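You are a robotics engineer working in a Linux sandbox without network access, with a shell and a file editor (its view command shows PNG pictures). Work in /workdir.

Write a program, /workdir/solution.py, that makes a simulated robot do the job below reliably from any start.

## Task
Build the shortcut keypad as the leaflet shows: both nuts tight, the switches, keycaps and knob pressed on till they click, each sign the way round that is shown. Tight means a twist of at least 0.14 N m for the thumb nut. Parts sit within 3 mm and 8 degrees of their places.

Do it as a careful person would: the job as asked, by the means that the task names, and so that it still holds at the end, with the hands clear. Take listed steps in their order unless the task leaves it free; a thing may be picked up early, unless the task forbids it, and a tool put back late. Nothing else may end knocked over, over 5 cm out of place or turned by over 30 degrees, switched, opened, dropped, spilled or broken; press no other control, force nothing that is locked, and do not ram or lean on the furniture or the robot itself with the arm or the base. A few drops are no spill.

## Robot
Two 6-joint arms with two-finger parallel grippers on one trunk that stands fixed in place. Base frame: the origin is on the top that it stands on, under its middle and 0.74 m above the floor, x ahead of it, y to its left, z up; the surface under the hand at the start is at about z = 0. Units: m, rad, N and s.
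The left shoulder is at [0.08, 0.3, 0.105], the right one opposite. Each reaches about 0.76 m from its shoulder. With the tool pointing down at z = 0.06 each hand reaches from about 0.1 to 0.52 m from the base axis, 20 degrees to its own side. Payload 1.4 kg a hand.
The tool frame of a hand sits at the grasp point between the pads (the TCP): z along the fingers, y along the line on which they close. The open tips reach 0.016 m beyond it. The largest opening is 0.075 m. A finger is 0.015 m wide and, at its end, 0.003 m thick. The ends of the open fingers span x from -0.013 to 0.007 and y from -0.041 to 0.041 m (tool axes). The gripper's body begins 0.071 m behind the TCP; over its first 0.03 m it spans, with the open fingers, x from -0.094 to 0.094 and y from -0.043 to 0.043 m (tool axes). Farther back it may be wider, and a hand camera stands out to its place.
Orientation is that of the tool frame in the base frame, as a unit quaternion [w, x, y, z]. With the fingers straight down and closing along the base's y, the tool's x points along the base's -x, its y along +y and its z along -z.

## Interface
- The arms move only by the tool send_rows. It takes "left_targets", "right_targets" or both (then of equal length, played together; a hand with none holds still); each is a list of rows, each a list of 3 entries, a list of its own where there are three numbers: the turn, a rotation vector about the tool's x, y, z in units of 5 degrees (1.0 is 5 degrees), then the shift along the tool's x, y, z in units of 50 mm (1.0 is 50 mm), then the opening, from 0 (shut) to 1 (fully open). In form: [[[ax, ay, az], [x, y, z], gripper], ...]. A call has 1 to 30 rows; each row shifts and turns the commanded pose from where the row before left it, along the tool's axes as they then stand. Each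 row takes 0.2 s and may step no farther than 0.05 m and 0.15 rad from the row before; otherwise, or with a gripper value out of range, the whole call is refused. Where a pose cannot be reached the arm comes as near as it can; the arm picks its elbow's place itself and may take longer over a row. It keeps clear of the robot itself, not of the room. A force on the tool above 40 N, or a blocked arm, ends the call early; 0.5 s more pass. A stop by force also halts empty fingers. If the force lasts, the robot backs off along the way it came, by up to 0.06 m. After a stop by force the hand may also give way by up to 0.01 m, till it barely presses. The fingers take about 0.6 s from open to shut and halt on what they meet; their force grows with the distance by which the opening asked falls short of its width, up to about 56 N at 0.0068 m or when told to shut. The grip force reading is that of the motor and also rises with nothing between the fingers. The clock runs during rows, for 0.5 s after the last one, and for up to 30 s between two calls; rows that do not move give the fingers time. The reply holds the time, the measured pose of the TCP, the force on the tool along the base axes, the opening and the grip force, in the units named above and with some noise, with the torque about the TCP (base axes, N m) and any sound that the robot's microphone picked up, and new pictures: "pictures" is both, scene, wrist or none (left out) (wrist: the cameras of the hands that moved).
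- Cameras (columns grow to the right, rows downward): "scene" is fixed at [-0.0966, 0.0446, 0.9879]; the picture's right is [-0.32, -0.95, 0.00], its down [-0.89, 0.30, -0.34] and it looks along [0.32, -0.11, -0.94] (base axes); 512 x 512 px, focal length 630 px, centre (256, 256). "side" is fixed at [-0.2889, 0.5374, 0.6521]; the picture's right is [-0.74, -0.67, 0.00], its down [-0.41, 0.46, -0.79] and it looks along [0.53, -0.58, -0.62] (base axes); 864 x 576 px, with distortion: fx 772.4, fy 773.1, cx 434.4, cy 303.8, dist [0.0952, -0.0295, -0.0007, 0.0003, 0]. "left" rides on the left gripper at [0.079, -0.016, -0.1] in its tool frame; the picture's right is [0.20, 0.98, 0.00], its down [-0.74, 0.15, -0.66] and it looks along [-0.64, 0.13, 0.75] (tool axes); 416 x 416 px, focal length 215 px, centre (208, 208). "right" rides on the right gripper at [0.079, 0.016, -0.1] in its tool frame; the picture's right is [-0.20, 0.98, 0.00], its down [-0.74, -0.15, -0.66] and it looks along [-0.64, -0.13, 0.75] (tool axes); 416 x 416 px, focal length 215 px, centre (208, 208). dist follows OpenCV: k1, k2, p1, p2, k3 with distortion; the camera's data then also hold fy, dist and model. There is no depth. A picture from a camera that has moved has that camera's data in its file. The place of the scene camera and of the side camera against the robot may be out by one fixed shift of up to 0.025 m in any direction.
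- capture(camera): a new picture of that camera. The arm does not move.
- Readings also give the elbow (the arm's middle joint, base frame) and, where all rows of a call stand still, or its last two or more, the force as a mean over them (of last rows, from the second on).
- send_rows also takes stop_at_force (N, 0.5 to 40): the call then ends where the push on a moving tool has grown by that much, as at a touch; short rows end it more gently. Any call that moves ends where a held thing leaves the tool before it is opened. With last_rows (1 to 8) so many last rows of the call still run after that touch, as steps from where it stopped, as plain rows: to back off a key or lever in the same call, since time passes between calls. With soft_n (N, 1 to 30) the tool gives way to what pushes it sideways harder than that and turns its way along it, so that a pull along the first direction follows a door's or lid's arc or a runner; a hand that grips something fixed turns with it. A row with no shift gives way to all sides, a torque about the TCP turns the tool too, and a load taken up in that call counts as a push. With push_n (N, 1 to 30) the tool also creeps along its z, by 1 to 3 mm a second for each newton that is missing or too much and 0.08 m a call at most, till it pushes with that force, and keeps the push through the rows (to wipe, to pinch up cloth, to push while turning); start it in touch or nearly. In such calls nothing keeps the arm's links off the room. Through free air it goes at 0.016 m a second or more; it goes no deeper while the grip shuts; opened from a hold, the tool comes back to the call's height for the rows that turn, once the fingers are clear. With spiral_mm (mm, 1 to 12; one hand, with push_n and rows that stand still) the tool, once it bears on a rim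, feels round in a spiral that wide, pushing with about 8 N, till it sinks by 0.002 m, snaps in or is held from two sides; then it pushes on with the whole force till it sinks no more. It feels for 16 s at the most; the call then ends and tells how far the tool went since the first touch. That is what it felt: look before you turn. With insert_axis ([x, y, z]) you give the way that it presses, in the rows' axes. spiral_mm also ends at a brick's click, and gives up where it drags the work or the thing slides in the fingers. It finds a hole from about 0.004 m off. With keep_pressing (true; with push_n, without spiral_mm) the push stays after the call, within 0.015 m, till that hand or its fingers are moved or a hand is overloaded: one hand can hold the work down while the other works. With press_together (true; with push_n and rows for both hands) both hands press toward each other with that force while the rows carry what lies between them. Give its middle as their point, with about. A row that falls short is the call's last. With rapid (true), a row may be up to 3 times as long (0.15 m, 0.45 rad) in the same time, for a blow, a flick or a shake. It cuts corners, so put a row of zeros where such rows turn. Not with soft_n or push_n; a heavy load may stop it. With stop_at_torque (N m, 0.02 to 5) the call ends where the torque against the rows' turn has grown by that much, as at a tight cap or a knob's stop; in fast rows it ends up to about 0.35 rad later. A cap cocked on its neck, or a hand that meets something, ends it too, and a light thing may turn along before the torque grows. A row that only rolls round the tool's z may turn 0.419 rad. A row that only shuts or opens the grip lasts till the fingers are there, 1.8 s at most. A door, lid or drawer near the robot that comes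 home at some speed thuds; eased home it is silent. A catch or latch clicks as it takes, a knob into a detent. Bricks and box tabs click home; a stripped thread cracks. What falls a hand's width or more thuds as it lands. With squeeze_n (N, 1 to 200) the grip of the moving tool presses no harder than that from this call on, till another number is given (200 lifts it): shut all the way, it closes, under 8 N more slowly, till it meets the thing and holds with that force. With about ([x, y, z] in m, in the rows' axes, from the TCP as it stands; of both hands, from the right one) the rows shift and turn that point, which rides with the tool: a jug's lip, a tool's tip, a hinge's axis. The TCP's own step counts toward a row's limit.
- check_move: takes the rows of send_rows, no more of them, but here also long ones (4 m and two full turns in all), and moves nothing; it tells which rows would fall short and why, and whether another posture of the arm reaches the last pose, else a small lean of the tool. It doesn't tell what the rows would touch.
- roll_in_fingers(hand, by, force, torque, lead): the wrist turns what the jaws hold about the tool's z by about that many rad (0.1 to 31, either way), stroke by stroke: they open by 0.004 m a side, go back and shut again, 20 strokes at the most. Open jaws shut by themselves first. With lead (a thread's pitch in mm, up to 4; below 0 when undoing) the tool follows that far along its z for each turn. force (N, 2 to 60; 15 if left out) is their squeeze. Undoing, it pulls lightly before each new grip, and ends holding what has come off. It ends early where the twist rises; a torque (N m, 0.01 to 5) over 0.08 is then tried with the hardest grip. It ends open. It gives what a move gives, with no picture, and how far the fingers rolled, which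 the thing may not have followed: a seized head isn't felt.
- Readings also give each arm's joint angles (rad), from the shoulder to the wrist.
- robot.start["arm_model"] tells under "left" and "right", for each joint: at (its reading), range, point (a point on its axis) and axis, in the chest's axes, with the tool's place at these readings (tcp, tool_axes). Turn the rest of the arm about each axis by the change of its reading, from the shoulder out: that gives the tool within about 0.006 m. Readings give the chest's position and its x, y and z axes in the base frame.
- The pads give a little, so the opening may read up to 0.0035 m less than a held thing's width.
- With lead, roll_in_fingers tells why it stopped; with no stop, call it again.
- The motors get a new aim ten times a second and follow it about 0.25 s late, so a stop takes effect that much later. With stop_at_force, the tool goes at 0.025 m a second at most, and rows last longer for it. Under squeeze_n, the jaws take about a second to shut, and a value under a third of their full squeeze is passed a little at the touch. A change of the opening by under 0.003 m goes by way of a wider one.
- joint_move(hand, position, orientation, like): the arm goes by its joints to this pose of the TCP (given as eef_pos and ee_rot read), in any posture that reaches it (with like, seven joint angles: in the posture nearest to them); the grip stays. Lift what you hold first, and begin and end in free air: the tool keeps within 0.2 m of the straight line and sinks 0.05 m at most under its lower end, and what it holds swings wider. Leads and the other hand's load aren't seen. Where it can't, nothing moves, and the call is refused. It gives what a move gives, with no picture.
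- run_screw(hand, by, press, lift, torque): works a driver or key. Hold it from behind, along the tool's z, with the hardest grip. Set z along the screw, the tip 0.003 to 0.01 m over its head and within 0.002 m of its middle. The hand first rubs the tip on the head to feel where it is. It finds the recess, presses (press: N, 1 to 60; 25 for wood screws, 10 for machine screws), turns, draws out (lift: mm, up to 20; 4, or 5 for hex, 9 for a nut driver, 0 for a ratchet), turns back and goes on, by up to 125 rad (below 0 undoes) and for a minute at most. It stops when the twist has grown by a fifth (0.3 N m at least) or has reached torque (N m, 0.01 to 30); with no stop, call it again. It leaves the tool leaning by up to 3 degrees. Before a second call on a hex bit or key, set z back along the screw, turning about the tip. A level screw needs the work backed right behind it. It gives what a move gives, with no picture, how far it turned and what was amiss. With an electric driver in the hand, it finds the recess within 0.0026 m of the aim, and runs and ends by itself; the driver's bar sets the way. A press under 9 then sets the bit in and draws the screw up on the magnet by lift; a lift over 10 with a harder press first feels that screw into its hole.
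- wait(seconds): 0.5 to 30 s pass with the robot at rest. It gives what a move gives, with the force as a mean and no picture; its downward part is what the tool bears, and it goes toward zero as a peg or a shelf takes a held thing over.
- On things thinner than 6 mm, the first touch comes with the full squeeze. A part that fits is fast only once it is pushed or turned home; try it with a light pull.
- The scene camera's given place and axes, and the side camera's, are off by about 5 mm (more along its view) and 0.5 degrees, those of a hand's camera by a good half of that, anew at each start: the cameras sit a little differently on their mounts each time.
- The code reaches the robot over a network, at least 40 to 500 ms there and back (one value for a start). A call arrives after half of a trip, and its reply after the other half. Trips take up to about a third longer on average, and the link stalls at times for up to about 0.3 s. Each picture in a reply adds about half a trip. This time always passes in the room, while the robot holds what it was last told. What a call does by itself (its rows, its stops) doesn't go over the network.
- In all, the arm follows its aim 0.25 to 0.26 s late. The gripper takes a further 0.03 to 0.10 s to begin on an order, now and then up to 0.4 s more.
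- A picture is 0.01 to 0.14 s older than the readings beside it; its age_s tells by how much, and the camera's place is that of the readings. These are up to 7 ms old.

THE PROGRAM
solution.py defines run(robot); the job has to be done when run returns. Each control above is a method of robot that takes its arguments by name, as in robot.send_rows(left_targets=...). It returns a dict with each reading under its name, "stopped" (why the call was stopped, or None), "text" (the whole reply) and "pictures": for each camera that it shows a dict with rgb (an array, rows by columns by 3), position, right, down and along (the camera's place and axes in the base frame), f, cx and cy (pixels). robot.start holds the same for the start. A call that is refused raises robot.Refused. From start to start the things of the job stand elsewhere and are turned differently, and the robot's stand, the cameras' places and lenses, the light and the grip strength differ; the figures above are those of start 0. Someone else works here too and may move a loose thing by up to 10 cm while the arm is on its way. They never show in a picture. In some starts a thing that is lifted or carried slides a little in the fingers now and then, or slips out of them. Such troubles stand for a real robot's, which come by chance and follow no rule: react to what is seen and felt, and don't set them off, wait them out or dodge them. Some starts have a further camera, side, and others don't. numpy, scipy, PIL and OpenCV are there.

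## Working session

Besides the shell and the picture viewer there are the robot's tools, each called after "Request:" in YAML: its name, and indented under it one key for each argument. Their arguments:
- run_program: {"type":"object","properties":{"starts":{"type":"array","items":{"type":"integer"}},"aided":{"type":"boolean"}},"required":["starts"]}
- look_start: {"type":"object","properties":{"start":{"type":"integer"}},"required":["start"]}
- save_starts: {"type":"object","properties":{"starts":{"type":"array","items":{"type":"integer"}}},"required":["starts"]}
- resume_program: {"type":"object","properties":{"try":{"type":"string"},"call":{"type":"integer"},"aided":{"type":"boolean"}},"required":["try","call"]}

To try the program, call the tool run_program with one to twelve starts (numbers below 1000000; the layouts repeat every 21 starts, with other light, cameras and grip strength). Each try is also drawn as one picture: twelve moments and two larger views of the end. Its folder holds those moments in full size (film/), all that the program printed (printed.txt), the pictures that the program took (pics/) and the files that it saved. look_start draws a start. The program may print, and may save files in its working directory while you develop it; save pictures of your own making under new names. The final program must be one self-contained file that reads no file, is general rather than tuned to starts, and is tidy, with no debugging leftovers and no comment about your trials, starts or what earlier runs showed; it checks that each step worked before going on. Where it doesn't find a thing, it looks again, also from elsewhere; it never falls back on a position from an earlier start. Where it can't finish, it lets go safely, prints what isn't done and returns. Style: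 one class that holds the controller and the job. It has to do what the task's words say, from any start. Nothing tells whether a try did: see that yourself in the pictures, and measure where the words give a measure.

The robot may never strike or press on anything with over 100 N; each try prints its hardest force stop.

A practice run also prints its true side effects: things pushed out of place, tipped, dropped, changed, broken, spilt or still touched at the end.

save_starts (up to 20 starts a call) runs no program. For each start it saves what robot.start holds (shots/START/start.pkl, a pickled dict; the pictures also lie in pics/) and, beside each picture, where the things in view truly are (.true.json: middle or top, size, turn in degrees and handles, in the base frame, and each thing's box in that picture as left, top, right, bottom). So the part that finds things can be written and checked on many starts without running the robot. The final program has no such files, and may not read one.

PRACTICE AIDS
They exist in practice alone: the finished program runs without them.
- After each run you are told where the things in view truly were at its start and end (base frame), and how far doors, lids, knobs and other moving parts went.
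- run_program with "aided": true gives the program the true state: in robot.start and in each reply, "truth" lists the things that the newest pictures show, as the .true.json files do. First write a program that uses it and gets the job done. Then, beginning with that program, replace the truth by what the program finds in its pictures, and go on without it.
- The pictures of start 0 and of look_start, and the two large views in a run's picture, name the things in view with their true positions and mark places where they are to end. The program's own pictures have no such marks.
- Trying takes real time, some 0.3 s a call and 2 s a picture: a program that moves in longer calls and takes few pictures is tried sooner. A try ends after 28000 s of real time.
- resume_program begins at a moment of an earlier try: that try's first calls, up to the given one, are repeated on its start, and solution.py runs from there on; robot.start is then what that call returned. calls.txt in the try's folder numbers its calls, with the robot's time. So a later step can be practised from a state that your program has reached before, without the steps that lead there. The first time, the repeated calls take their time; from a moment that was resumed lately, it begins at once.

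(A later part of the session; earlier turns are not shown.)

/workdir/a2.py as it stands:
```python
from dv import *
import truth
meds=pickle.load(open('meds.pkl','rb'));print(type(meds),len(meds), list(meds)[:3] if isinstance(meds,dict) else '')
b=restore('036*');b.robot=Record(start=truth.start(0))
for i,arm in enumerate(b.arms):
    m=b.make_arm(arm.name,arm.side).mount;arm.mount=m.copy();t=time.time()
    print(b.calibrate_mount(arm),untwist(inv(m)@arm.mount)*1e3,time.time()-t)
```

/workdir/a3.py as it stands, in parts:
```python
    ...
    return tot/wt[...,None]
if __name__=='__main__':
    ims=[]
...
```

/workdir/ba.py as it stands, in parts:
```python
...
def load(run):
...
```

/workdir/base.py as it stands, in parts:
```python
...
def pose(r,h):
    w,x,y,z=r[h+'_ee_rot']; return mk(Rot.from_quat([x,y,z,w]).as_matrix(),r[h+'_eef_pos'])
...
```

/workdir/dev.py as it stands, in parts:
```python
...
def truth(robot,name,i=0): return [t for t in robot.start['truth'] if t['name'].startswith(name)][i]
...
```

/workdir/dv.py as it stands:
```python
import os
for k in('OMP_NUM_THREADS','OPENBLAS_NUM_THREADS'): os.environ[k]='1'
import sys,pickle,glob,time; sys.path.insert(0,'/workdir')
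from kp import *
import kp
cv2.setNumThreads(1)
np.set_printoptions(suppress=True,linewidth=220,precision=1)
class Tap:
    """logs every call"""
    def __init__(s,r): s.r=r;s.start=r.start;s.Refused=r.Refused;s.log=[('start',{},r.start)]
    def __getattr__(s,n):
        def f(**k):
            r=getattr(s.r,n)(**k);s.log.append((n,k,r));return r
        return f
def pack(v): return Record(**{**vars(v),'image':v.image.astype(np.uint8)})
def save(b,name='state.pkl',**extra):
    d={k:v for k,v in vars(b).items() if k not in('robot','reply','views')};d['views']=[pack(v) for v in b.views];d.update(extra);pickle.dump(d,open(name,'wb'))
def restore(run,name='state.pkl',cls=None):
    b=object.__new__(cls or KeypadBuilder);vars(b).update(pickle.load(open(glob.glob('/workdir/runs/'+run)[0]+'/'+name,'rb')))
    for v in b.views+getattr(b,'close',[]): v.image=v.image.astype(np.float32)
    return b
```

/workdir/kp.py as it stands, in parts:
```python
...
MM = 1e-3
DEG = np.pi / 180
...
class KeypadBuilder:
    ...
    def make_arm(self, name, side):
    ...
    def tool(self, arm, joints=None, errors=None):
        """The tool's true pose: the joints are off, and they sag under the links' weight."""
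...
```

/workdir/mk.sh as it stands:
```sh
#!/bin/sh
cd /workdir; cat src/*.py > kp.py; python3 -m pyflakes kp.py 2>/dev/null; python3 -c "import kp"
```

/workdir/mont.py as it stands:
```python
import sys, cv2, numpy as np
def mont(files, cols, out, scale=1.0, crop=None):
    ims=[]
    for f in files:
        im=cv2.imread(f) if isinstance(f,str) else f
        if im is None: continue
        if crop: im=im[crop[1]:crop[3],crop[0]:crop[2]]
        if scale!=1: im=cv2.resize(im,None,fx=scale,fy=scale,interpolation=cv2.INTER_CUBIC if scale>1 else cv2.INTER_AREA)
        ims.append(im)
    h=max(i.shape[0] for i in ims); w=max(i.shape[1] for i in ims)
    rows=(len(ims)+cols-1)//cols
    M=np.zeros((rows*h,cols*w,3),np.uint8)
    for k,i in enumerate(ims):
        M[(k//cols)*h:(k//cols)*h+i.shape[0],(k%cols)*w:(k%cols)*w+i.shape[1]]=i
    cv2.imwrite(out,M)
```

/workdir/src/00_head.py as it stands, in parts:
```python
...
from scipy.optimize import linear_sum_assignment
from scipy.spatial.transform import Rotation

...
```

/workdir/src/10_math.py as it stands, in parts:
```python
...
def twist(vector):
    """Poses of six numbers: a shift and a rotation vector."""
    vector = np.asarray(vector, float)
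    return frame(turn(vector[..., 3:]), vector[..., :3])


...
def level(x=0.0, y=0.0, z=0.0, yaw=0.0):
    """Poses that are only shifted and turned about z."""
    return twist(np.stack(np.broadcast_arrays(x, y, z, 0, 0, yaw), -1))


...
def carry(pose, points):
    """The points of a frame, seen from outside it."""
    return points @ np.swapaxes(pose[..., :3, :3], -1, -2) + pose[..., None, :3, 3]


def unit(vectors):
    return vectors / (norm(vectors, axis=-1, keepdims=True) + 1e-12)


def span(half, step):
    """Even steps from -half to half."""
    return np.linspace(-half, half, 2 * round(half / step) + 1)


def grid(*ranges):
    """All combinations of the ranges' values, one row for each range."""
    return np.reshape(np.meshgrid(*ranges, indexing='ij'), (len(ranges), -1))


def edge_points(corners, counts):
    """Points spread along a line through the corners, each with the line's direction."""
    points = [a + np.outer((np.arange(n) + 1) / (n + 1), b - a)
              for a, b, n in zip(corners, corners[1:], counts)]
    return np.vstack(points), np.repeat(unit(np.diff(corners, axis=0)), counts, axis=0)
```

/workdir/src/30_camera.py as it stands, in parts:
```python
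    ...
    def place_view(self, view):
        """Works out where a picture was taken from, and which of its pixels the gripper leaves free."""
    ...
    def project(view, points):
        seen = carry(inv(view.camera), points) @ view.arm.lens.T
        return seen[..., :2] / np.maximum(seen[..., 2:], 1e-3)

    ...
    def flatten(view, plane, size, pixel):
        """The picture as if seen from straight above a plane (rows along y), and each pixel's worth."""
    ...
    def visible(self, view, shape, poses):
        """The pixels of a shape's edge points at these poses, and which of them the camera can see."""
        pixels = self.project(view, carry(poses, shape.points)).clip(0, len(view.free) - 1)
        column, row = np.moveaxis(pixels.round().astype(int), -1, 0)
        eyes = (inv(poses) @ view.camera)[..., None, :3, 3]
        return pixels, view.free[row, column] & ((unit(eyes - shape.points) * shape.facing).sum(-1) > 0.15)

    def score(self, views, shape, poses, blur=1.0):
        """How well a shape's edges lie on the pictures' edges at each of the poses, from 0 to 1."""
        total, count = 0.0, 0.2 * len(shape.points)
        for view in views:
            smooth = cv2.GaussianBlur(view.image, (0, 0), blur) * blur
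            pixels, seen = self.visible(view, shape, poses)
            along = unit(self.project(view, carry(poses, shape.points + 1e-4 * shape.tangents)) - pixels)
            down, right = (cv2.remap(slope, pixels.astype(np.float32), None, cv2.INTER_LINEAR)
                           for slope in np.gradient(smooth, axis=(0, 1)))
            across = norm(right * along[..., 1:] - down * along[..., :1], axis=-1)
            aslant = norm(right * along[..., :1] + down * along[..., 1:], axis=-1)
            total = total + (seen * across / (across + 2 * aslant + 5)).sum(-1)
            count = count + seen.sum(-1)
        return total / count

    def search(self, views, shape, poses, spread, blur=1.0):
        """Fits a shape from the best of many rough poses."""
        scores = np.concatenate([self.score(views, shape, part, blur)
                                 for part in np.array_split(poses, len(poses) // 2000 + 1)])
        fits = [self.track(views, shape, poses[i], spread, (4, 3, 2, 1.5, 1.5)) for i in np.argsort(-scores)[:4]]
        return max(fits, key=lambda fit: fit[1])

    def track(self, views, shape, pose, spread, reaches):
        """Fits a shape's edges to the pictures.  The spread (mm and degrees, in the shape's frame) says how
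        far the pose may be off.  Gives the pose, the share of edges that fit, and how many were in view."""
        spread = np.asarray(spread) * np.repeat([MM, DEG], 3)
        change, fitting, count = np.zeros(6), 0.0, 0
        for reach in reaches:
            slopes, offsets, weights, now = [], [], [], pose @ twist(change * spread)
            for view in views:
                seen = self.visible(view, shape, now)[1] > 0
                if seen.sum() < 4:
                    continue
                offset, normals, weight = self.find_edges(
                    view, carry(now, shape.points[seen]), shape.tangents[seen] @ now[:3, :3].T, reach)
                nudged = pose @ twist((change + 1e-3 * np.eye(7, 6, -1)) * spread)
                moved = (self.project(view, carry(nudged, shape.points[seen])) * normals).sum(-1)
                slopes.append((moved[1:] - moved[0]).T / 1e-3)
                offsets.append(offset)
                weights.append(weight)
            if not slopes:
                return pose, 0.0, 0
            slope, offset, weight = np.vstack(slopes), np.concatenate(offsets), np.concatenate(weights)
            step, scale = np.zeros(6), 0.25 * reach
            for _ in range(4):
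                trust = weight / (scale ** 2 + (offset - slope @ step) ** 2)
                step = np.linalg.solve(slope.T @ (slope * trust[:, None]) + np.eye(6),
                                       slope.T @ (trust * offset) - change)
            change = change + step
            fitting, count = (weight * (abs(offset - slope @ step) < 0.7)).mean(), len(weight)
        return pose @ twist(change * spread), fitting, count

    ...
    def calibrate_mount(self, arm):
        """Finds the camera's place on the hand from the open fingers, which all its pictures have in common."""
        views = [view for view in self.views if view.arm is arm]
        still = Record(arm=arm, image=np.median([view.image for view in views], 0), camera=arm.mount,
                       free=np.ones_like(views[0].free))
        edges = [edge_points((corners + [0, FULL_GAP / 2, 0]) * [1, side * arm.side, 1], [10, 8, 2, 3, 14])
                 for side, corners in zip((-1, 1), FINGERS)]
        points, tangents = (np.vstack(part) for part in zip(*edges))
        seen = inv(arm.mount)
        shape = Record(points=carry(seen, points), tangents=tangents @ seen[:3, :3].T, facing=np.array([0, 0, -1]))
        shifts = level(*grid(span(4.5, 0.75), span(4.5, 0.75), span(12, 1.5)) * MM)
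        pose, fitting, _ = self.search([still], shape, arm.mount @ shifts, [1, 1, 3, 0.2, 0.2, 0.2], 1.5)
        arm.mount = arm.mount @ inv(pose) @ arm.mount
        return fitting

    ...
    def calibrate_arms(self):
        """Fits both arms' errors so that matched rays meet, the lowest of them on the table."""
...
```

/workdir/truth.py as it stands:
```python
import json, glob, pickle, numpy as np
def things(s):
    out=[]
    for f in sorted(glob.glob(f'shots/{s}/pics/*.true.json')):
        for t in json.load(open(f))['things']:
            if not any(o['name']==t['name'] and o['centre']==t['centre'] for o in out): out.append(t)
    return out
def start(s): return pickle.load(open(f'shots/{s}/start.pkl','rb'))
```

View /workdir/view/a.png

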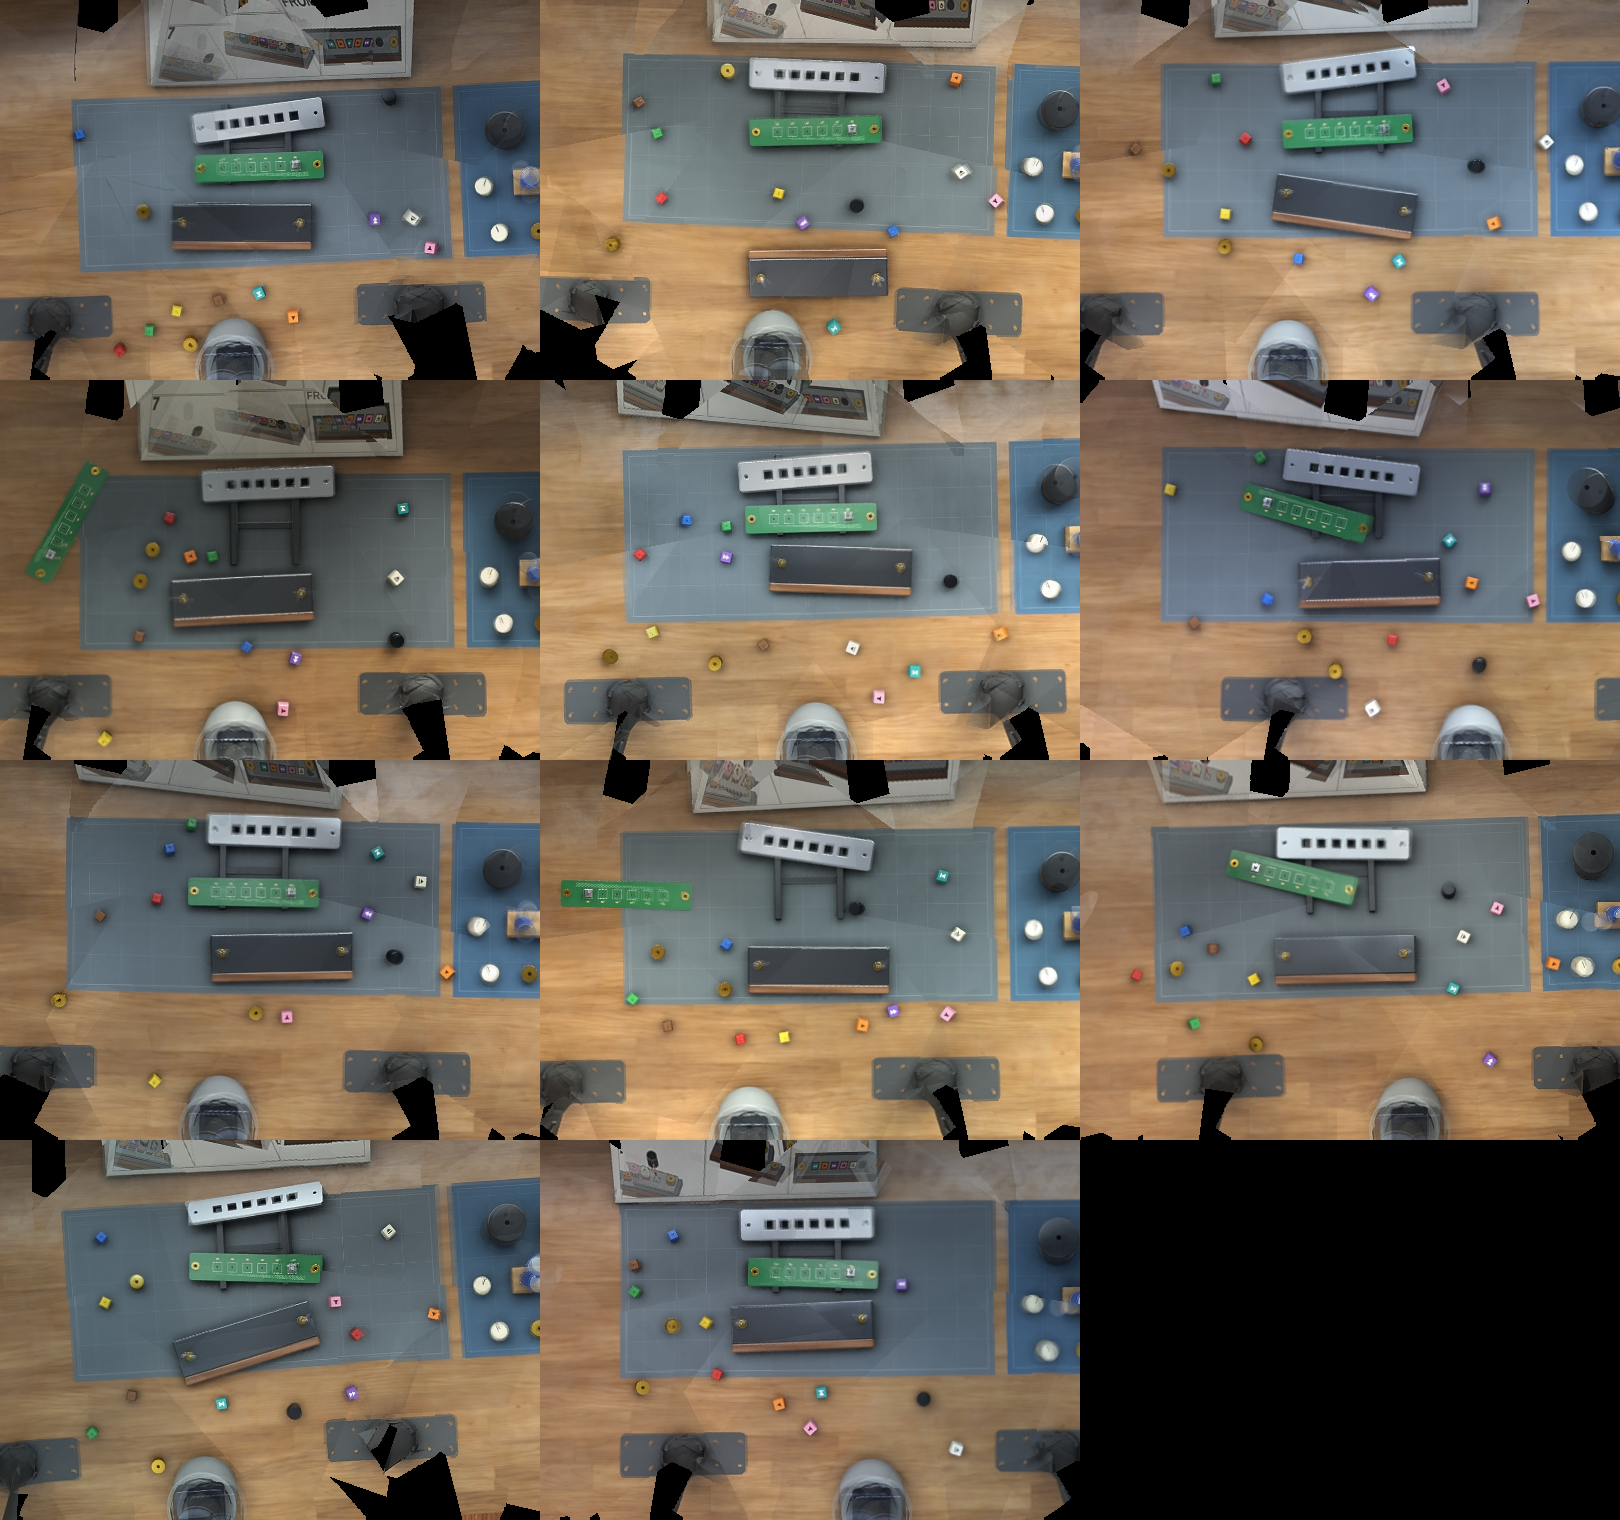

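```bash
cd /workdir; cat > a5.py <<'E'
from dv import *
from mont import mont
ims={}
for s in range(63,76):
    b=restore('03[67]_start%d'%s)
    for v in b.close[1::2]:
        if any(k in v.of for k in('base','board','plate')): continue
        T=[t for t in v.truth if t['name']==v.of]
        if not T: continue
        t=min(T,key=lambda t:norm(np.array(t['centre'][:2])-v.tool[:2,3]))
        if norm(np.array(t['centre'][:2])-v.tool[:2,3])>.03: continue
        u=b.project(v,np.array([t['centre']]))[0]
        im=cv2.getRectSubPix(v.image.astype(np.uint8),(48,48),tuple(u))
        ims.setdefault(v.of,[]).append(cv2.resize(im,None,fx=3,fy=3,interpolation=cv2.INTER_CUBIC)[...,::-1])
o=[]
for k in sorted(ims): o+=(ims[k]+[np.zeros((144,144,3),np.uint8)]*10)[:10]
mont(o,10,'view/a.png')
E
python3 a5.py
```

```text
(no output)
```

View /workdir/view/a.png

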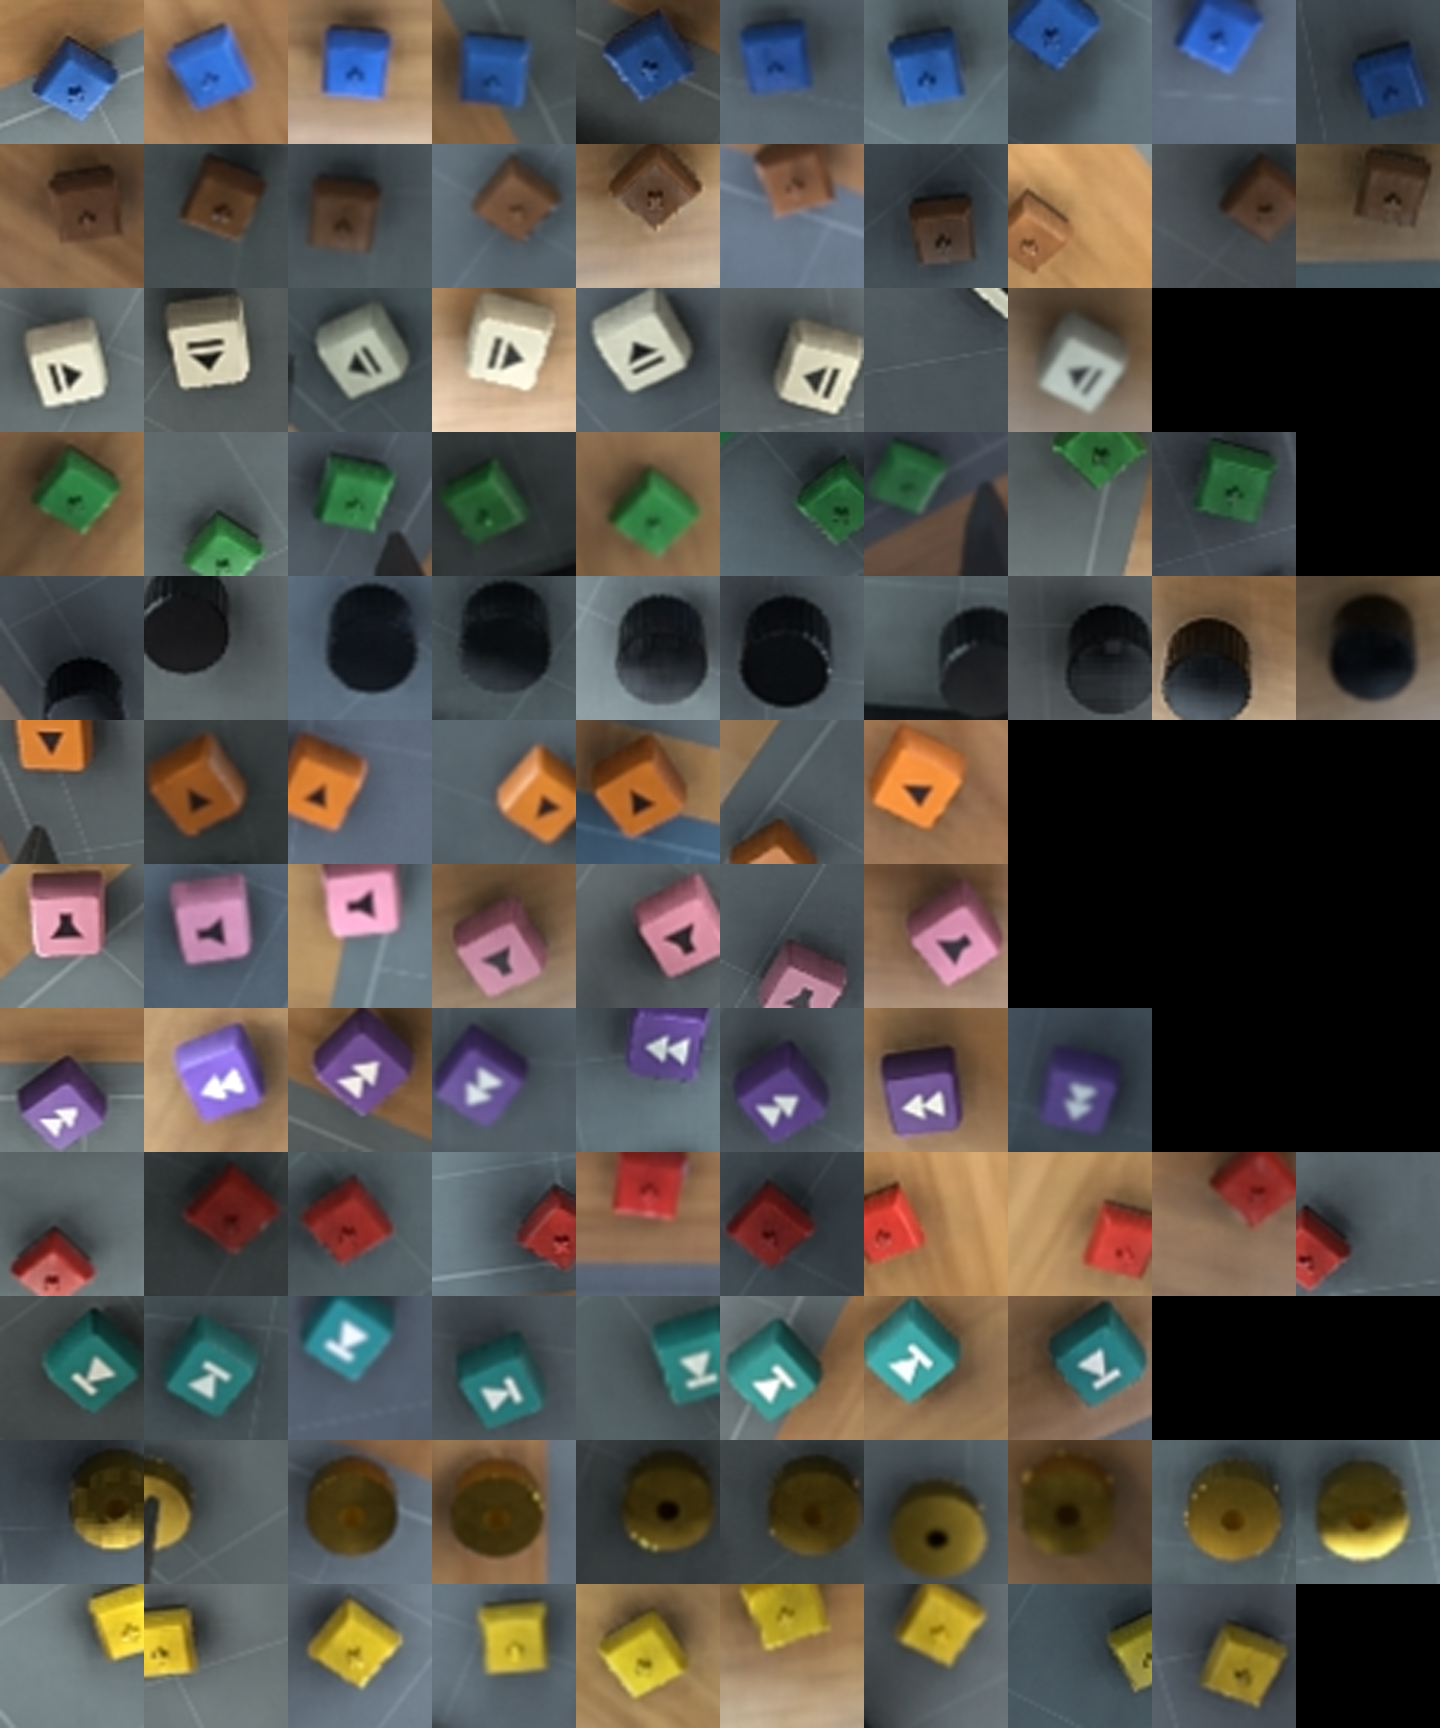

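```bash
cd /workdir; cat > a6.py <<'E'
import truth,numpy as np
for s in (5,4,10):
    T=truth.things(s);p=[t for t in T if 'switch plate' in t['name']][0]['centre']
    for t in T:
        if 'amplifier' in t['name'] or not any(k in t['name'] for k in('key','nut','knob','circuit','plate')):
            print(s,t['name'][:40],np.round(np.array(t['centre'])-[0,p[1],0],3),t['size'],t['foot_top_z'])
E
python3 a6.py | head -24; python3 - <<'E'
from mont import *
mont(['/workdir/shots/12/pics/000_scene.png','/workdir/shots/12/pics/000_side.png','/workdir/shots/0/pics/000_side.png'],3,'/workdir/view/a.png',0.8)
E
```

```text
(no output)
```

View /workdir/view/a.png

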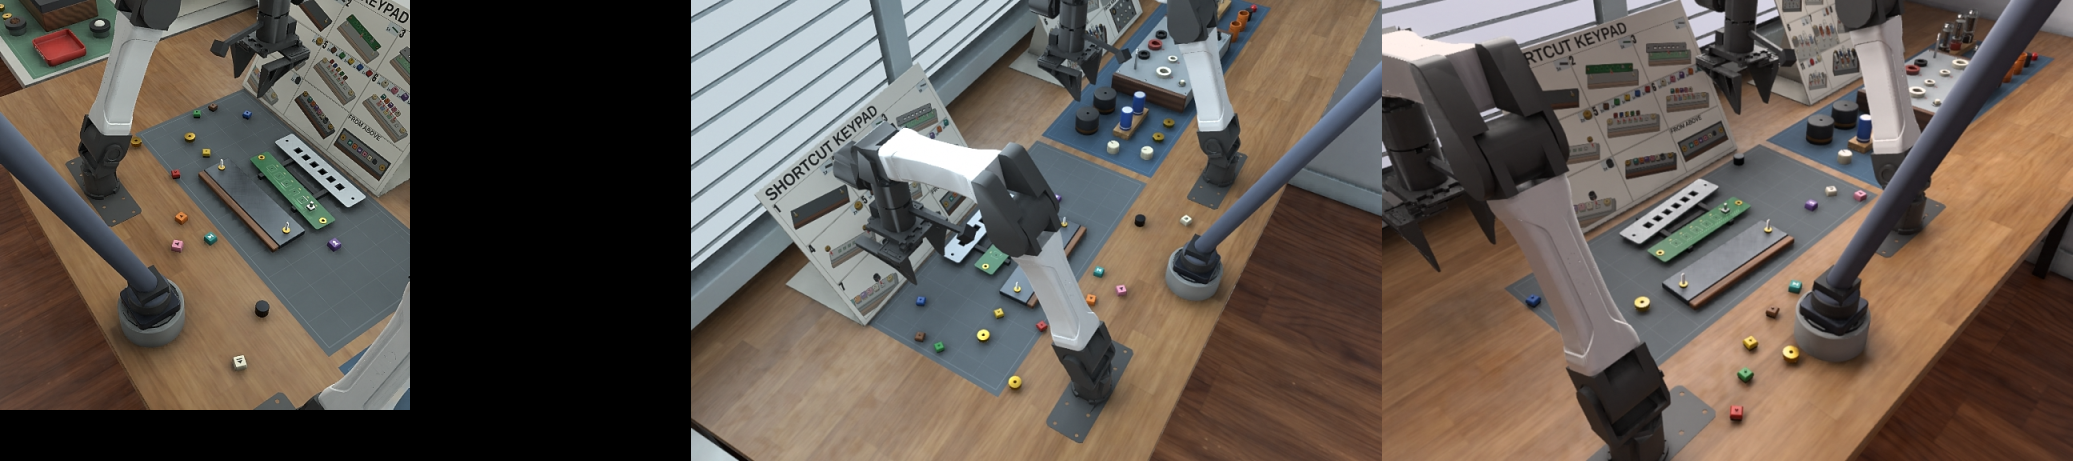

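```bash
cd /workdir; cat > a6.py <<'E'
from dv import *
from scipy.optimize import minimize
seen=set()
for s in (63,68,75,70,71,69):
    b=restore('03[67]_start%d'%s);p=[t for t in b.T if 'plate' in t['name']][0]['centre']
    for v in b.close:
        for t in v.truth:
            if 'amplifier' in t['name'] and t['name'] not in seen and t['centre'][1]-p[1]>-.62: seen.add(t['name']);print(t['name'][:50],np.round(np.array(t['centre'])-[0,p[1],0],3).tolist(),t['size'])
    def cost(u):
        P=level(u[0],p[1],0,u[1])@twist([0,0,0,0,-np.pi/2+u[2],0])@level(.06,0,0)
        I=[];W=[]
        for v in b.views:
            im,w=b.flatten(v,P,(40,130),3*MM)
            if (w>0).mean()<.2: continue
            g=im.mean(2);g=g-cv2.blur(g,(9,9));w=cv2.erode((w>0).astype(np.uint8),np.ones((9,9)));I.append(g*w);W.append(w)
        I=np.array(I);W=np.array(W);n=W.sum(0)
        return -((I.sum(0)**2-(I**2).sum(0)).sum()/(((I**2).sum(0)*(n-1).clip(0)).sum()+1))
    G=grid(p[0]+np.arange(.03,.12,.01),span(.15,.05),np.arange(.2,.8,.1)).T;c=[cost(u) for u in G]
    r=minimize(cost,G[np.argmin(c)],method='Nelder-Mead',options=dict(xatol=1e-3,fatol=1e-3))
    print(s,p,'x0 %.3f yaw %.0f lean %.0f'%(r.x[0],r.x[1]/DEG,r.x[2]/DEG),round(r.fun,2))
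E
python3 a6.py
```

```text
63 [0.371, -0.051, 0.012] x0 0.431 yaw 3 lean 35 -0.63
68 [0.44, 0.339, 0.012] x0 0.500 yaw 6 lean 31 -0.94
75 [0.427, 0.1, 0.012] x0 0.535 yaw 6 lean 46 -0.99
70 [0.424, 0.194, 0.012] x0 0.486 yaw -6 lean 28 -0.96
71 [0.444, -0.081, 0.012] x0 0.545 yaw -9 lean 48 -1.0
69 [0.42, 0.008, 0.012] x0 0.484 yaw -6 lean 30 -0.91
```

```bash
cd /workdir
cat > src/15_shapes.py <<'E'


def oblong(length, width, z=0.0, x=0.0, y=0.0, corner=0.0):
    """The corners of a rectangle, which may be cut off."""
    a, b = length / 2, width / 2
    half = [[a, corner - b], [a, b - corner], [a - corner, b], [corner - a, b]] if corner else [[a, -b], [a, b]]
    return np.array([[x + sign * u, y + sign * v, z] for sign in (1, -1) for u, v in half])


def circle(diameter, z=0.0, x=0.0, count=24):
    angles = np.arange(count) * 2 * np.pi / count
    return np.c_[x + diameter / 2 * np.cos(angles), diameter / 2 * np.sin(angles), np.full(count, z)]


def drawn(corners, step=1.5):
    """The edges of a flat figure: rows of point, direction, and the normals of the faces that meet there."""
    corners = np.vstack([corners, corners[0]])
    points, tangents = edge_points(corners, np.ceil(norm(np.diff(corners, axis=0), axis=1) / step).astype(int))
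    return np.c_[points * MM, tangents, np.tile([0, 0, 1, 0, 0, -1], (len(points), 1))]


def solid(*rings, step=1.5):
    """The edges of the convex body round these corners; each one shows only where it is on the outline."""
    hull, rows = ConvexHull(np.vstack(rings)), []
    normals = hull.equations[:, :3]
    for face, corner in np.ndindex(hull.neighbors.shape):
        other, ends = hull.neighbors[face, corner], hull.points[np.delete(hull.simplices[face], corner)]
        if other > face and normals[face] @ normals[other] < 0.999:
            points, tangents = edge_points(ends, [int(np.ceil(norm(ends[1] - ends[0]) / step))])
            rows.append(np.c_[points * MM, tangents, np.tile(np.r_[normals[face], normals[other]], (len(points), 1))])
    return np.vstack(rows)
E
python3 - <<'E'
s=open('/workdir/src/30_camera.py').read()
s=s.replace('''        pixels = self.project(view, carry(poses, shape.points)).clip(0, len(view.free) - 1)
        column, row = np.moveaxis(pixels.round().astype(int), -1, 0)
        eyes = (inv(poses) @ view.camera)[..., None, :3, 3]
        return pixels, view.free[row, column] & ((unit(eyes - shape.points) * shape.facing).sum(-1) > 0.15)
''','''        pixels = self.project(view, carry(poses, shape[:, :3])).clip(0, len(view.free) - 1)
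        column, row = np.moveaxis(pixels.round().astype(int), -1, 0)
        sight = (inv(poses) @ view.camera)[..., None, :3, 3] - shape[:, :3]
        outline = (sight * shape[:, 6:9]).sum(-1) * (sight * shape[:, 9:]).sum(-1) < 0
        return pixels, outline & (view.free[row, column] > 0)
''')
s=s.replace('len(shape.points)','0.3 * len(shape)').replace('0.2 * 0.3 * len','0.1 * len').replace('shape.points + 1e-4 * shape.tangents','shape[:, :3] + 1e-4 * shape[:, 3:6]')
s=s.replace('now)[1] > 0','now)[1]').replace('shape.points[seen]','shape[seen, :3]').replace('shape.tangents[seen]','shape[seen, 3:6]')
s=s.replace('''        shape = Record(points=carry(seen, points), tangents=tangents @ seen[:3, :3].T, facing=np.array([0, 0, -1]))
''','''        shape = np.c_[carry(seen, points), tangents @ seen[:3, :3].T, np.tile(FLAT, (len(points), 1))]
''')
open('/workdir/src/30_camera.py','w').write(s)
s=open('/workdir/src/15_shapes.py').read().replace('np.tile([0, 0, 1, 0, 0, -1],','np.tile(FLAT,');open('/workdir/src/15_shapes.py','w').write(s)
s=open('/workdir/src/00_head.py').read().replace('from scipy.spatial.transform','from scipy.spatial import ConvexHull\nfrom scipy.spatial.transform').replace('DOWN = ','FLAT = [0, 0, 1, 0, 0, -1]\nDOWN = ');open('/workdir/src/00_head.py','w').write(s)
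E
./mk.sh; python3 a2.py
cat > a7.py <<'E'
# collect samples (views + truth pose moved into the calibrated frame) of small parts
from dv import *
SH={'switch':lambda p:solid(oblong(p[0],p[0],0),oblong(p[1],p[1],p[2]),oblong(p[3],p[3],p[4])),
 'keycap':lambda p:solid(oblong(p[0],p[0],0,corner=p[3]),oblong(p[1],p[1],p[2],corner=p[3])),
 'nut':lambda p:solid(circle(p[0],p[1]),circle(p[0],p[2]),step=3),
 'knob':lambda p:solid(circle(p[0],0),circle(p[1],p[2]),step=3)}
P0={'switch':[13.9,15.6,5.5,14,12],'keycap':[18,16,11,1.2],'nut':[20.5,4,13],'knob':[22,22,17]}
if __name__=='__main__':
  out=[]
  for s in range(63,76):
    b=restore('03[67]_start%d'%s)
    for v0,v in zip(b.close[::2],b.close[1::2]):
        if any(k in v.of for k in('base','board','plate')): continue
        T=[t for t in v.truth if t['name']==v.of]
        if not T: continue
        t=min(T,key=lambda t:norm(np.array(t['centre'][:2])-v.tool[:2,3]))
        if norm(np.array(t['centre'][:2])-v.tool[:2,3])>.03: continue
        k=v.of.split()[-1];sh=SH[k](P0[k]);v.arm=v0.arm=b.arms[v.arm.side<0]
        dx,dy=grid(span(.024,.001),span(.024,.001));P=level(t['centre'][0]+dx,t['centre'][1]+dy,0,t['yaw']*DEG)
        p,f,n=b.search([v],sh,P,[2,2,.01,.01,.01,3]);
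        out.append(Record(s=s,name=v.of,kind=k,views=[v0,v],pose=p,fit=f,truth=t))
        p2,f2,_=b.track(b.views,sh,p,[3,3,.01,.01,.01,3],(4,3,2,1.5))
        out[-1].d=(p-p2)[:2,3]*1e3
    o=[x for x in out if x.s==s];print(s,'off truth',np.array([(x.pose[:2,3]-x.truth['centre'][:2])*1e3 for x in o]).round().tolist(),'\n   vs survey',np.array([norm(x.d) for x in o]),np.array([x.fit*10 for x in o]))
  pickle.dump(out,open('small.pkl','wb'))
E
python3 a7.py
```

```text
<class 'list'> 22 
0.87554437 [-3.5 -0.7 -7.9  4.9 -5.1 -5.6] 0.4497029781341553
0.88067174 [ 0.8  1.1  3.9 -4.8  0.4 -0. ] 0.4670224189758301
63 off truth [[-4.0, 10.0], [-1.0, 2.0], [6.0, 19.0]] 
   vs survey [3.7 2.9 2.6] [7.8 4.4 5.1]
64 off truth [[11.0, -12.0], [14.0, -5.0], [16.0, 1.0], [13.0, -7.0], [4.0, -1.0], [11.0, -7.0], [-2.0, -17.0], [8.0, -3.0], [-3.0, -4.0], [-0.0, -3.0], [6.0, -8.0]] 
   vs survey [2.4 3.2 2.5 2.9 2.7 2.8 1.3 3.3 2.9 4.2 5.9] [7.5 4.6 6.  5.6 5.5 6.5 5.5 5.2 6.9 5.6 4.6]
65 off truth [[-2.0, 1.0], [-2.0, 1.0], [-1.0, 1.0], [-2.0, 0.0], [-2.0, 1.0], [-3.0, 2.0], [-1.0, -1.0], [-1.0, -1.0], [-2.0, 3.0], [-3.0, 1.0]] 
   vs survey [0.8 0.7 1.4 1.  0.9 0.3 1.7 1.7 0.5 1. ] [4.1 4.6 6.5 6.1 6.3 4.6 6.1 7.4 8.1 5.4]
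66 off truth [[-6.0, 3.0], [-6.0, 1.0], [-3.0, 2.0], [-3.0, 0.0], [-5.0, 1.0], [-4.0, 1.0], [-4.0, 2.0], [-3.0, -1.0], [-5.0, 2.0], [-4.0, -1.0], [-4.0, 2.0]] 
   vs survey [1.6 1.7 0.9 0.6 1.  1.2 0.9 1.4 2.5 2.3 2.6] [4.8 4.9 3.5 5.7 4.4 6.1 6.8 6.2 6.1 7.7 8.8]
67 off truth [[1.0, -4.0], [1.0, -4.0], [0.0, -4.0], [1.0, -4.0], [-2.0, -4.0], [-0.0, -5.0], [-1.0, -5.0], [0.0, -6.0]] 
   vs survey [0.4 1.5 0.4 0.8 0.2 0.8 1.  1. ] [4.8 3.7 4.8 4.8 5.3 4.9 5.3 6.3]
68 off truth [[-2.0, -1.0], [-0.0, -1.0], [-2.0, -2.0], [1.0, -2.0], [1.0, -0.0], [-1.0, -0.0], [-2.0, -1.0], [-2.0, -0.0]] 
   vs survey [2.1 0.6 1.  0.9 1.3 1.2 0.7 1.2] [4.6 5.1 5.1 5.7 6.6 5.9 7.8 5.5]
69 off truth [[-13.0, 5.0], [-12.0, 6.0], [-9.0, 7.0], [-7.0, 3.0], [-10.0, 6.0], [-4.0, 1.0], [-0.0, 4.0]] 
   vs survey [1.7 1.  1.2 1.5 1.7 0.5 0.5] [5.7 6.2 6.2 5.9 5.9 7.7 6.1]
70 off truth [[-11.0, 0.0], [-11.0, -2.0], [-11.0, -3.0], [-9.0, -3.0], [-10.0, -1.0], [-10.0, 0.0], [-10.0, -2.0], [-11.0, -2.0]] 
   vs survey [0.8 1.4 0.8 1.  0.5 0.9 1.6 1.3] [6.  4.9 4.5 5.2 6.4 7.3 8.  7.2]
71 off truth [[4.0, -4.0], [5.0, -5.0], [5.0, -2.0], [5.0, -3.0], [0.0, -4.0], [-2.0, -0.0], [0.0, -5.0], [3.0, -2.0], [-1.0, -4.0], [-1.0, -2.0]] 
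   vs survey [2.  1.3 3.  2.2 0.5 1.4 1.2 0.8 0.8 0.3] [5.  5.4 5.8 4.7 6.7 7.2 6.4 5.3 8.4 5.5]
72 off truth [[-16.0, 2.0], [-13.0, 3.0], [-13.0, 1.0], [-13.0, 3.0], [-13.0, 5.0], [-14.0, 3.0], [-12.0, 1.0], [-11.0, 1.0], [-11.0, 5.0], [-12.0, 4.0]] 
   vs survey [1.5 1.8 0.2 0.3 3.3 1.5 0.9 1.4 1.3 0.9] [5.2 5.7 6.  5.5 5.2 5.5 4.8 6.2 6.6 4.7]
73 off truth [[-10.0, 3.0], [-12.0, 4.0], [-11.0, 7.0], [-7.0, 5.0], [-9.0, 6.0], [3.0, 3.0], [5.0, 1.0], [6.0, 7.0], [3.0, 6.0], [4.0, 7.0]] 
   vs survey [1.7 0.7 1.9 1.5 1.4 0.4 0.2 0.5 0.7 0.8] [4.5 4.4 4.6 6.6 4.5 7.4 8.1 7.8 7.7 5.8]
74 off truth [[-6.0, 18.0], [-10.0, 19.0], [-11.0, 14.0], [-6.0, 5.0], [16.0, 7.0], [6.0, 3.0], [20.0, 10.0], [11.0, 10.0], [19.0, 20.0], [9.0, 0.0]] 
   vs survey [2.4 1.6 2.3 1.6 2.3 2.  4.  1.9 2.6 5.2] [7.3 5.5 5.9 6.2 5.1 5.1 6.  5.6 7.  6.5]
75 off truth [[-4.0, 5.0], [-4.0, 4.0], [-4.0, 4.0], [-5.0, 3.0], [-0.0, 5.0], [-1.0, 6.0], [-1.0, 5.0], [-0.0, 4.0], [2.0, 1.0], [1.0, 1.0]] 
   vs survey [1.9 1.4 0.7 1.1 1.8 1.7 1.3 1.  1.  2.1] [5.3 6.6 5.5 6.  7.2 6.7 6.3 4.5 6.1 4.2]
```

```bash
cd /workdir; cat > a8.py <<'E'
from a7 import *
import truth
S=pickle.load(open('small.pkl','rb'))
def check(b,s):
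    o=[x for x in S if x.s==s];D=[];E=[];H=[]
    for x in o:
        for v in x.views: 
            if not hasattr(v,'rel'): v.rel=inv(v.camera)@x.pose
            v.arm=b.arms[v.arm.side<0];b.place_view(v)
        v=x.views[1];p=(v.camera@v.rel)[:3,3];c=v.camera[:3,3];p=c+(p-c)*c[2]/(c[2]-p[2]);P=x.pose.copy();P[:3,3]=p
        sh=SH[x.kind](P0[x.kind]);p2=b.track(b.views,sh,P,[5,5,.01,.01,.01,3],(6,4,3,2,1.5))[0]
        D.append((p[:2]-x.truth['centre'][:2])*1e3);E.append(norm(p2[:2,3]-p[:2])*1e3)
    print('  off',np.array(D).mean(0),'sd',np.array(D).std(0),'vs survey %.1f max %.1f'%(np.mean(E),np.max(E)))
if __name__=='__main__':
  for s in map(int,sys.argv[1:]):
    b=restore('03[67]_start%d'%s);print(s);check(b,s)
    for a in b.arms: print(a.errors.ravel()*1e3)
    if s==63:
        b.robot=Record(start=truth.start(0))
        for a in b.arms: a.mount=b.make_arm(a.name,a.side).mount;b.calibrate_mount(a)
    print(b.calibrate_arms())
    for v in b.views: b.place_view(v)
    check(b,s)
    for a in b.arms: print(a.errors.ravel()*1e3)
E
python3 a8.py 63 64 74 73
```

```text
63
  off [ 0.2 10.2] sd [4.1 6.7] vs survey 3.2 max 3.8
[-26.2 -22.3   5.8  38.8  13.5   8.7   0.    4.7  -0.2  30.1  68.5   0.    0.4   1.    2.3  -2.6 -23.3   0.    2.2  -3.6  -0.5  13.2   6.6   8.9]
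[ 31.   -5.   47.6 -96.6 -56.7  37.8   0.    0.9  -1.1  14.4  39.9   0.   -0.4  -1.    1.4  -2.7 -13.6   0.    0.3  -0.1   0.2   0.2   3.9   0.6]
0.49150743099787686
  off [-0.6 11.6] sd [6.2 4.6] vs survey 1.5 max 2.3
[-28.5  -7.1  27.6   3.6  12.4  -7.2   0.    1.6   0.8  20.3  25.4   0.    0.4   2.6   2.   -2.  -13.7   0.   -0.2  -0.   -0.   -4.7  -2.7   0.1]
[ 23.8  -7.3  33.4 -83.5 -56.8  35.8   0.    1.   -0.6  12.9  39.4   0.   -0.4  -2.6   2.9  -5.4 -10.6   0.   -0.1  -0.1   0.1  -1.1   5.2   0.4]
64
  off [ 7.2 -6.1] sd [6.4 5. ] vs survey 3.7 max 6.8
[  -8.6    7.3   28.2 -116.7  -76.6  -27.1    0.     0.8   -0.7   13.2   20.6    0.    -0.2   -3.9    4.2   16.7   -0.     0.    -0.3   -0.1    0.4   -4.5   -3.9    0.4]
[-35.9  18.2  18.4 -28.1   3.7 -16.1   0.    0.4  -1.2  13.1  25.5   0.    0.2   3.9   1.9  -5.6   3.5   0.    0.1  -0.1   0.5   0.8  -0.5   0.1]
0.5134764732754683
  off [ 8.9 -7.6] sd [6.7 4.3] vs survey 2.9 max 5.2
[  -7.8   12.2   20.2 -118.7  -82.1  -31.     0.     0.3   -0.6   16.8   35.5    0.    -0.2   -2.2    3.5   12.    -5.4    0.    -0.1    0.1    0.3   -6.8   -3.4   -0.1]
[-38.8  19.2  15.1 -29.3   3.1 -16.2   0.    0.2  -0.7  12.9  27.6   0.    0.2   2.2   2.3  -6.8  -2.6   0.    0.2  -0.1   0.4   1.    0.2   0.2]
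74
  off [ 4.8 10.7] sd [11.5  6.6] vs survey 3.4 max 6.3
[-73.8  -6.4  34.3  43.2 -27.8  51.7   0.    1.3  -0.6  24.9  39.6   0.    0.9   0.1  -2.1   4.5 -11.3   0.    0.   -0.2   0.2  -1.6   2.3   0.2]
[  52.6   -9.7   37.8 -119.7   -5.3  -40.5    0.     0.4   -1.5    8.7   22.4    0.    -0.9   -0.1    1.8   -6.3   -1.8    0.     0.3   -0.3    0.6    2.3    5.6    0.5]
0.5042219541616405
  off [ 7. 11.] sd [12.2  5.8] vs survey 1.6 max 3.4
[-71.7  -4.1  33.   48.5 -28.4  51.3   0.    0.5  -1.6  18.   39.1   0.    0.9   0.9  -0.8  -0.2 -11.9   0.    0.2  -0.2   0.2  -1.    5.4   0.1]
[  49.3   11.6   21.  -110.6   -7.4  -41.7    0.     0.1   -1.2   12.9   19.8    0.    -0.9   -0.9    3.8   -9.7  -17.1    0.     0.2   -0.4    0.3    0.9    5.2    0.8]
73
  off [-2.7  4.9] sd [7.1 2. ] vs survey 1.0 max 1.9
[-35.   10.5  19.4  11.8 -20.9  20.4   0.    0.6  -0.9  13.8  36.    0.    0.5   2.   -1.2   5.  -23.2   0.   -0.   -0.1   0.6  -0.1  -0.2   0.2]
[ 33.2   6.7  11.2 -53.5  19.7  42.1   0.    0.4  -1.7  14.9  19.3   0.   -0.5  -2.    0.6  -1.1 -14.7   0.   -0.1  -0.    0.5  -1.    3.4   0.3]
0.5789473684210527
  off [-2.6  5.1] sd [7.1 1.9] vs survey 1.0 max 1.9
[-34.2   9.3  19.4  12.7 -20.9  19.9   0.    0.7  -1.1  13.9  34.9   0.    0.5   2.1  -1.2   4.2 -23.2   0.   -0.   -0.    0.5   0.5  -0.2  -0.1]
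[ 34.8 -10.4  12.1 -58.3  20.5  42.4   0.    0.8  -0.3  20.1  18.7   0.   -0.5  -2.1   1.4  -3.3  -6.7   0.   -0.1   0.1   0.4  -0.7   3.   -0. ]
```

```bash
cd /workdir; cat > a9.py <<'E'
from a8 import *
kp.ERROR_SPREAD[2]=np.array(eval(sys.argv[1]))*1e-3;kp.ERROR_SPREAD[0]=np.array(eval(sys.argv[2]))*1e-3
for s in map(int,sys.argv[3:]):
    b=restore('03[67]_start%d'%s)
    if s==63:
        b.robot=Record(start=truth.start(0))
        for a in b.arms: a.mount=b.make_arm(a.name,a.side).mount;b.calibrate_mount(a)
    print(s,round(b.calibrate_arms(),2),end=' ')
    for v in b.views: b.place_view(v)
    check(b,s)
    print('     ',*[a.errors[[0,2]].ravel()*1e3 for a in b.arms])
E
python3 a9.py 8,8,6,8,8,0 25,20,20,55,40,35 63 64 74 73 71 66 > o1.txt & python3 a9.py 8,8,6,8,8,0 25,20,20,55,40,35 65 67 68 69 70 72 75 > o2.txt; wait; cat o1.txt o2.txt
```

```text
63 0.48   off [-0.4  9.5] sd [3.9 2.4] vs survey 1.7 max 2.5
      [-15.   -5.7  29.5   1.6  12.5  -7.2   4.3   3.    3.1  -2.2 -12.3   0. ] [ 11.5  -7.2  38.2 -88.6 -56.5  35.7  -4.3  -3.    4.8  -5.5  -8.    0. ]
64 0.51   off [ 8.9 -5.7] sd [5.3 4. ] vs survey 3.2 max 5.3
      [ -14.5    8.7   32.1 -128.2  -80.7  -30.    -2.5   -2.6    9.8   13.1    3.4    0. ] [-31.1  15.9  19.4 -31.7   3.4 -16.    2.5   2.6   3.3  -5.6   0.8   0. ]
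74 0.5   off [4.2 4.2] sd [5.8 3.2] vs survey 1.6 max 2.9
      [-41.2  -4.5  29.6  51.9 -28.2  50.6  10.1   0.7  -1.3  -0.2  -9.7   0. ] [  18.7   15.7   28.2 -116.7   -7.1  -41.8  -10.1   -0.7    6.1   -6.5  -17.1    0. ]
73 0.58   off [-0.4  1.9] sd [3.  0.8] vs survey 0.9 max 1.8
      [-16.8   9.9  17.4  14.1 -20.9  19.9   5.9   2.2  -1.5   4.  -23.4   0. ] [ 17.5 -10.4  14.  -60.7  20.6  42.6  -5.9  -2.2   2.1  -4.6  -5.5   0. ]
71 0.58   off [ 2.8 -2.3] sd [2.4 1.2] vs survey 1.4 max 2.2
      [ -1.4   8.   30.6 -70.6 -20.9  37.   -1.7   0.6   3.8   9.4 -13.7   0. ] [-13.   -5.7  26.1 -21.4  -0.9  29.9   1.7  -0.6   2.4   1.1  -5.7   0. ]
66 0.59   off [-4.7  0.2] sd [1.3 1.7] vs survey 2.4 max 4.4
      [ -5.4   4.7  17.3   4.7  -4.   13.9   1.   -0.3  -1.4   6.  -13.1   0. ] [  0.6  -0.6  36.2 -38.7   1.1  31.8  -1.    0.3   4.9  -7.2 -11.2   0. ]
65 0.63   off [-2.   0.7] sd [0.8 1.3] vs survey 1.0 max 2.0
      [  1.9  -0.4  23.8 -13.   18.8 -37.4   0.1  -2.6   1.    4.9 -12.2   0. ] [  1.7   1.3  32.4 -30.5  -4.2 -59.1  -0.1   2.6   2.5  -0.7 -16.1   0. ]
67 0.67   off [ 0.2 -4.4] sd [0.9 0.7] vs survey 0.8 max 1.3
      [ -5.6 -11.1  18.6 -29.2 -36.8  35.5   0.2   0.8   0.    7.7  -9.    0. ] [ -5.9   1.8  17.6  -9.    3.1 -49.8  -0.2  -0.8   1.9   1.9 -13.4   0. ]
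68 0.73   off [-1.5  0. ] sd [0.9 0.5] vs survey 1.1 max 1.9
      [  1.6  -2.1  24.4 -14.2   3.2  34.9  -1.    1.6  -0.8   2.5 -12.5   0. ] [ -3.6   2.5  27.9 -19.4 -21.1 -27.5   1.   -1.6  -0.8  -7.4 -18.9   0. ]
69 0.59   off [-6.9  1.6] sd [1.9 1.1] vs survey 1.7 max 2.6
      [-11.3  11.6  21.6  32.   11.  -27.7   4.   -3.7  -2.8   6.2 -10.9   0. ] [ 11.9  12.1  25.3 -37.3  22.2 -42.   -4.    3.7  -1.5  -4.5 -21.7   0. ]
70 0.67   off [-10.1  -2. ] sd [0.9 1. ] vs survey 0.8 max 1.7
      [  0.6 -11.2   7.5  27.1 -10.1 -17.7   0.5  -2.   -0.6   0.1  -5.4   0. ] [  3.3   0.6  29.7  13.   16.7 -10.8  -0.5   2.    0.    0.6 -19.8   0. ]
72 0.61   off [-12.8   1.6] sd [1.  1.2] vs survey 1.2 max 3.4
      [-10.5   4.5  27.3  37.6 -35.4 -81.8   1.9  -0.6  -4.4   6.1 -21.    0. ] [ -0.2   4.1  29.2   4.5 -23.7 -30.   -1.9   0.6  -0.1  -1.9 -21.    0. ]
75 0.63   off [-1.9  3.7] sd [2.5 1.7] vs survey 1.4 max 2.0
      [ -7.3   2.5  26.3 -24.4  13.6 -13.7  -0.3  -0.1   2.5  -4.5 -23.7   0. ] [ -6.8  -7.   32.9 -48.  -57.4 -55.4   0.3   0.1   1.3  -8.6 -15.6   0. ]
```

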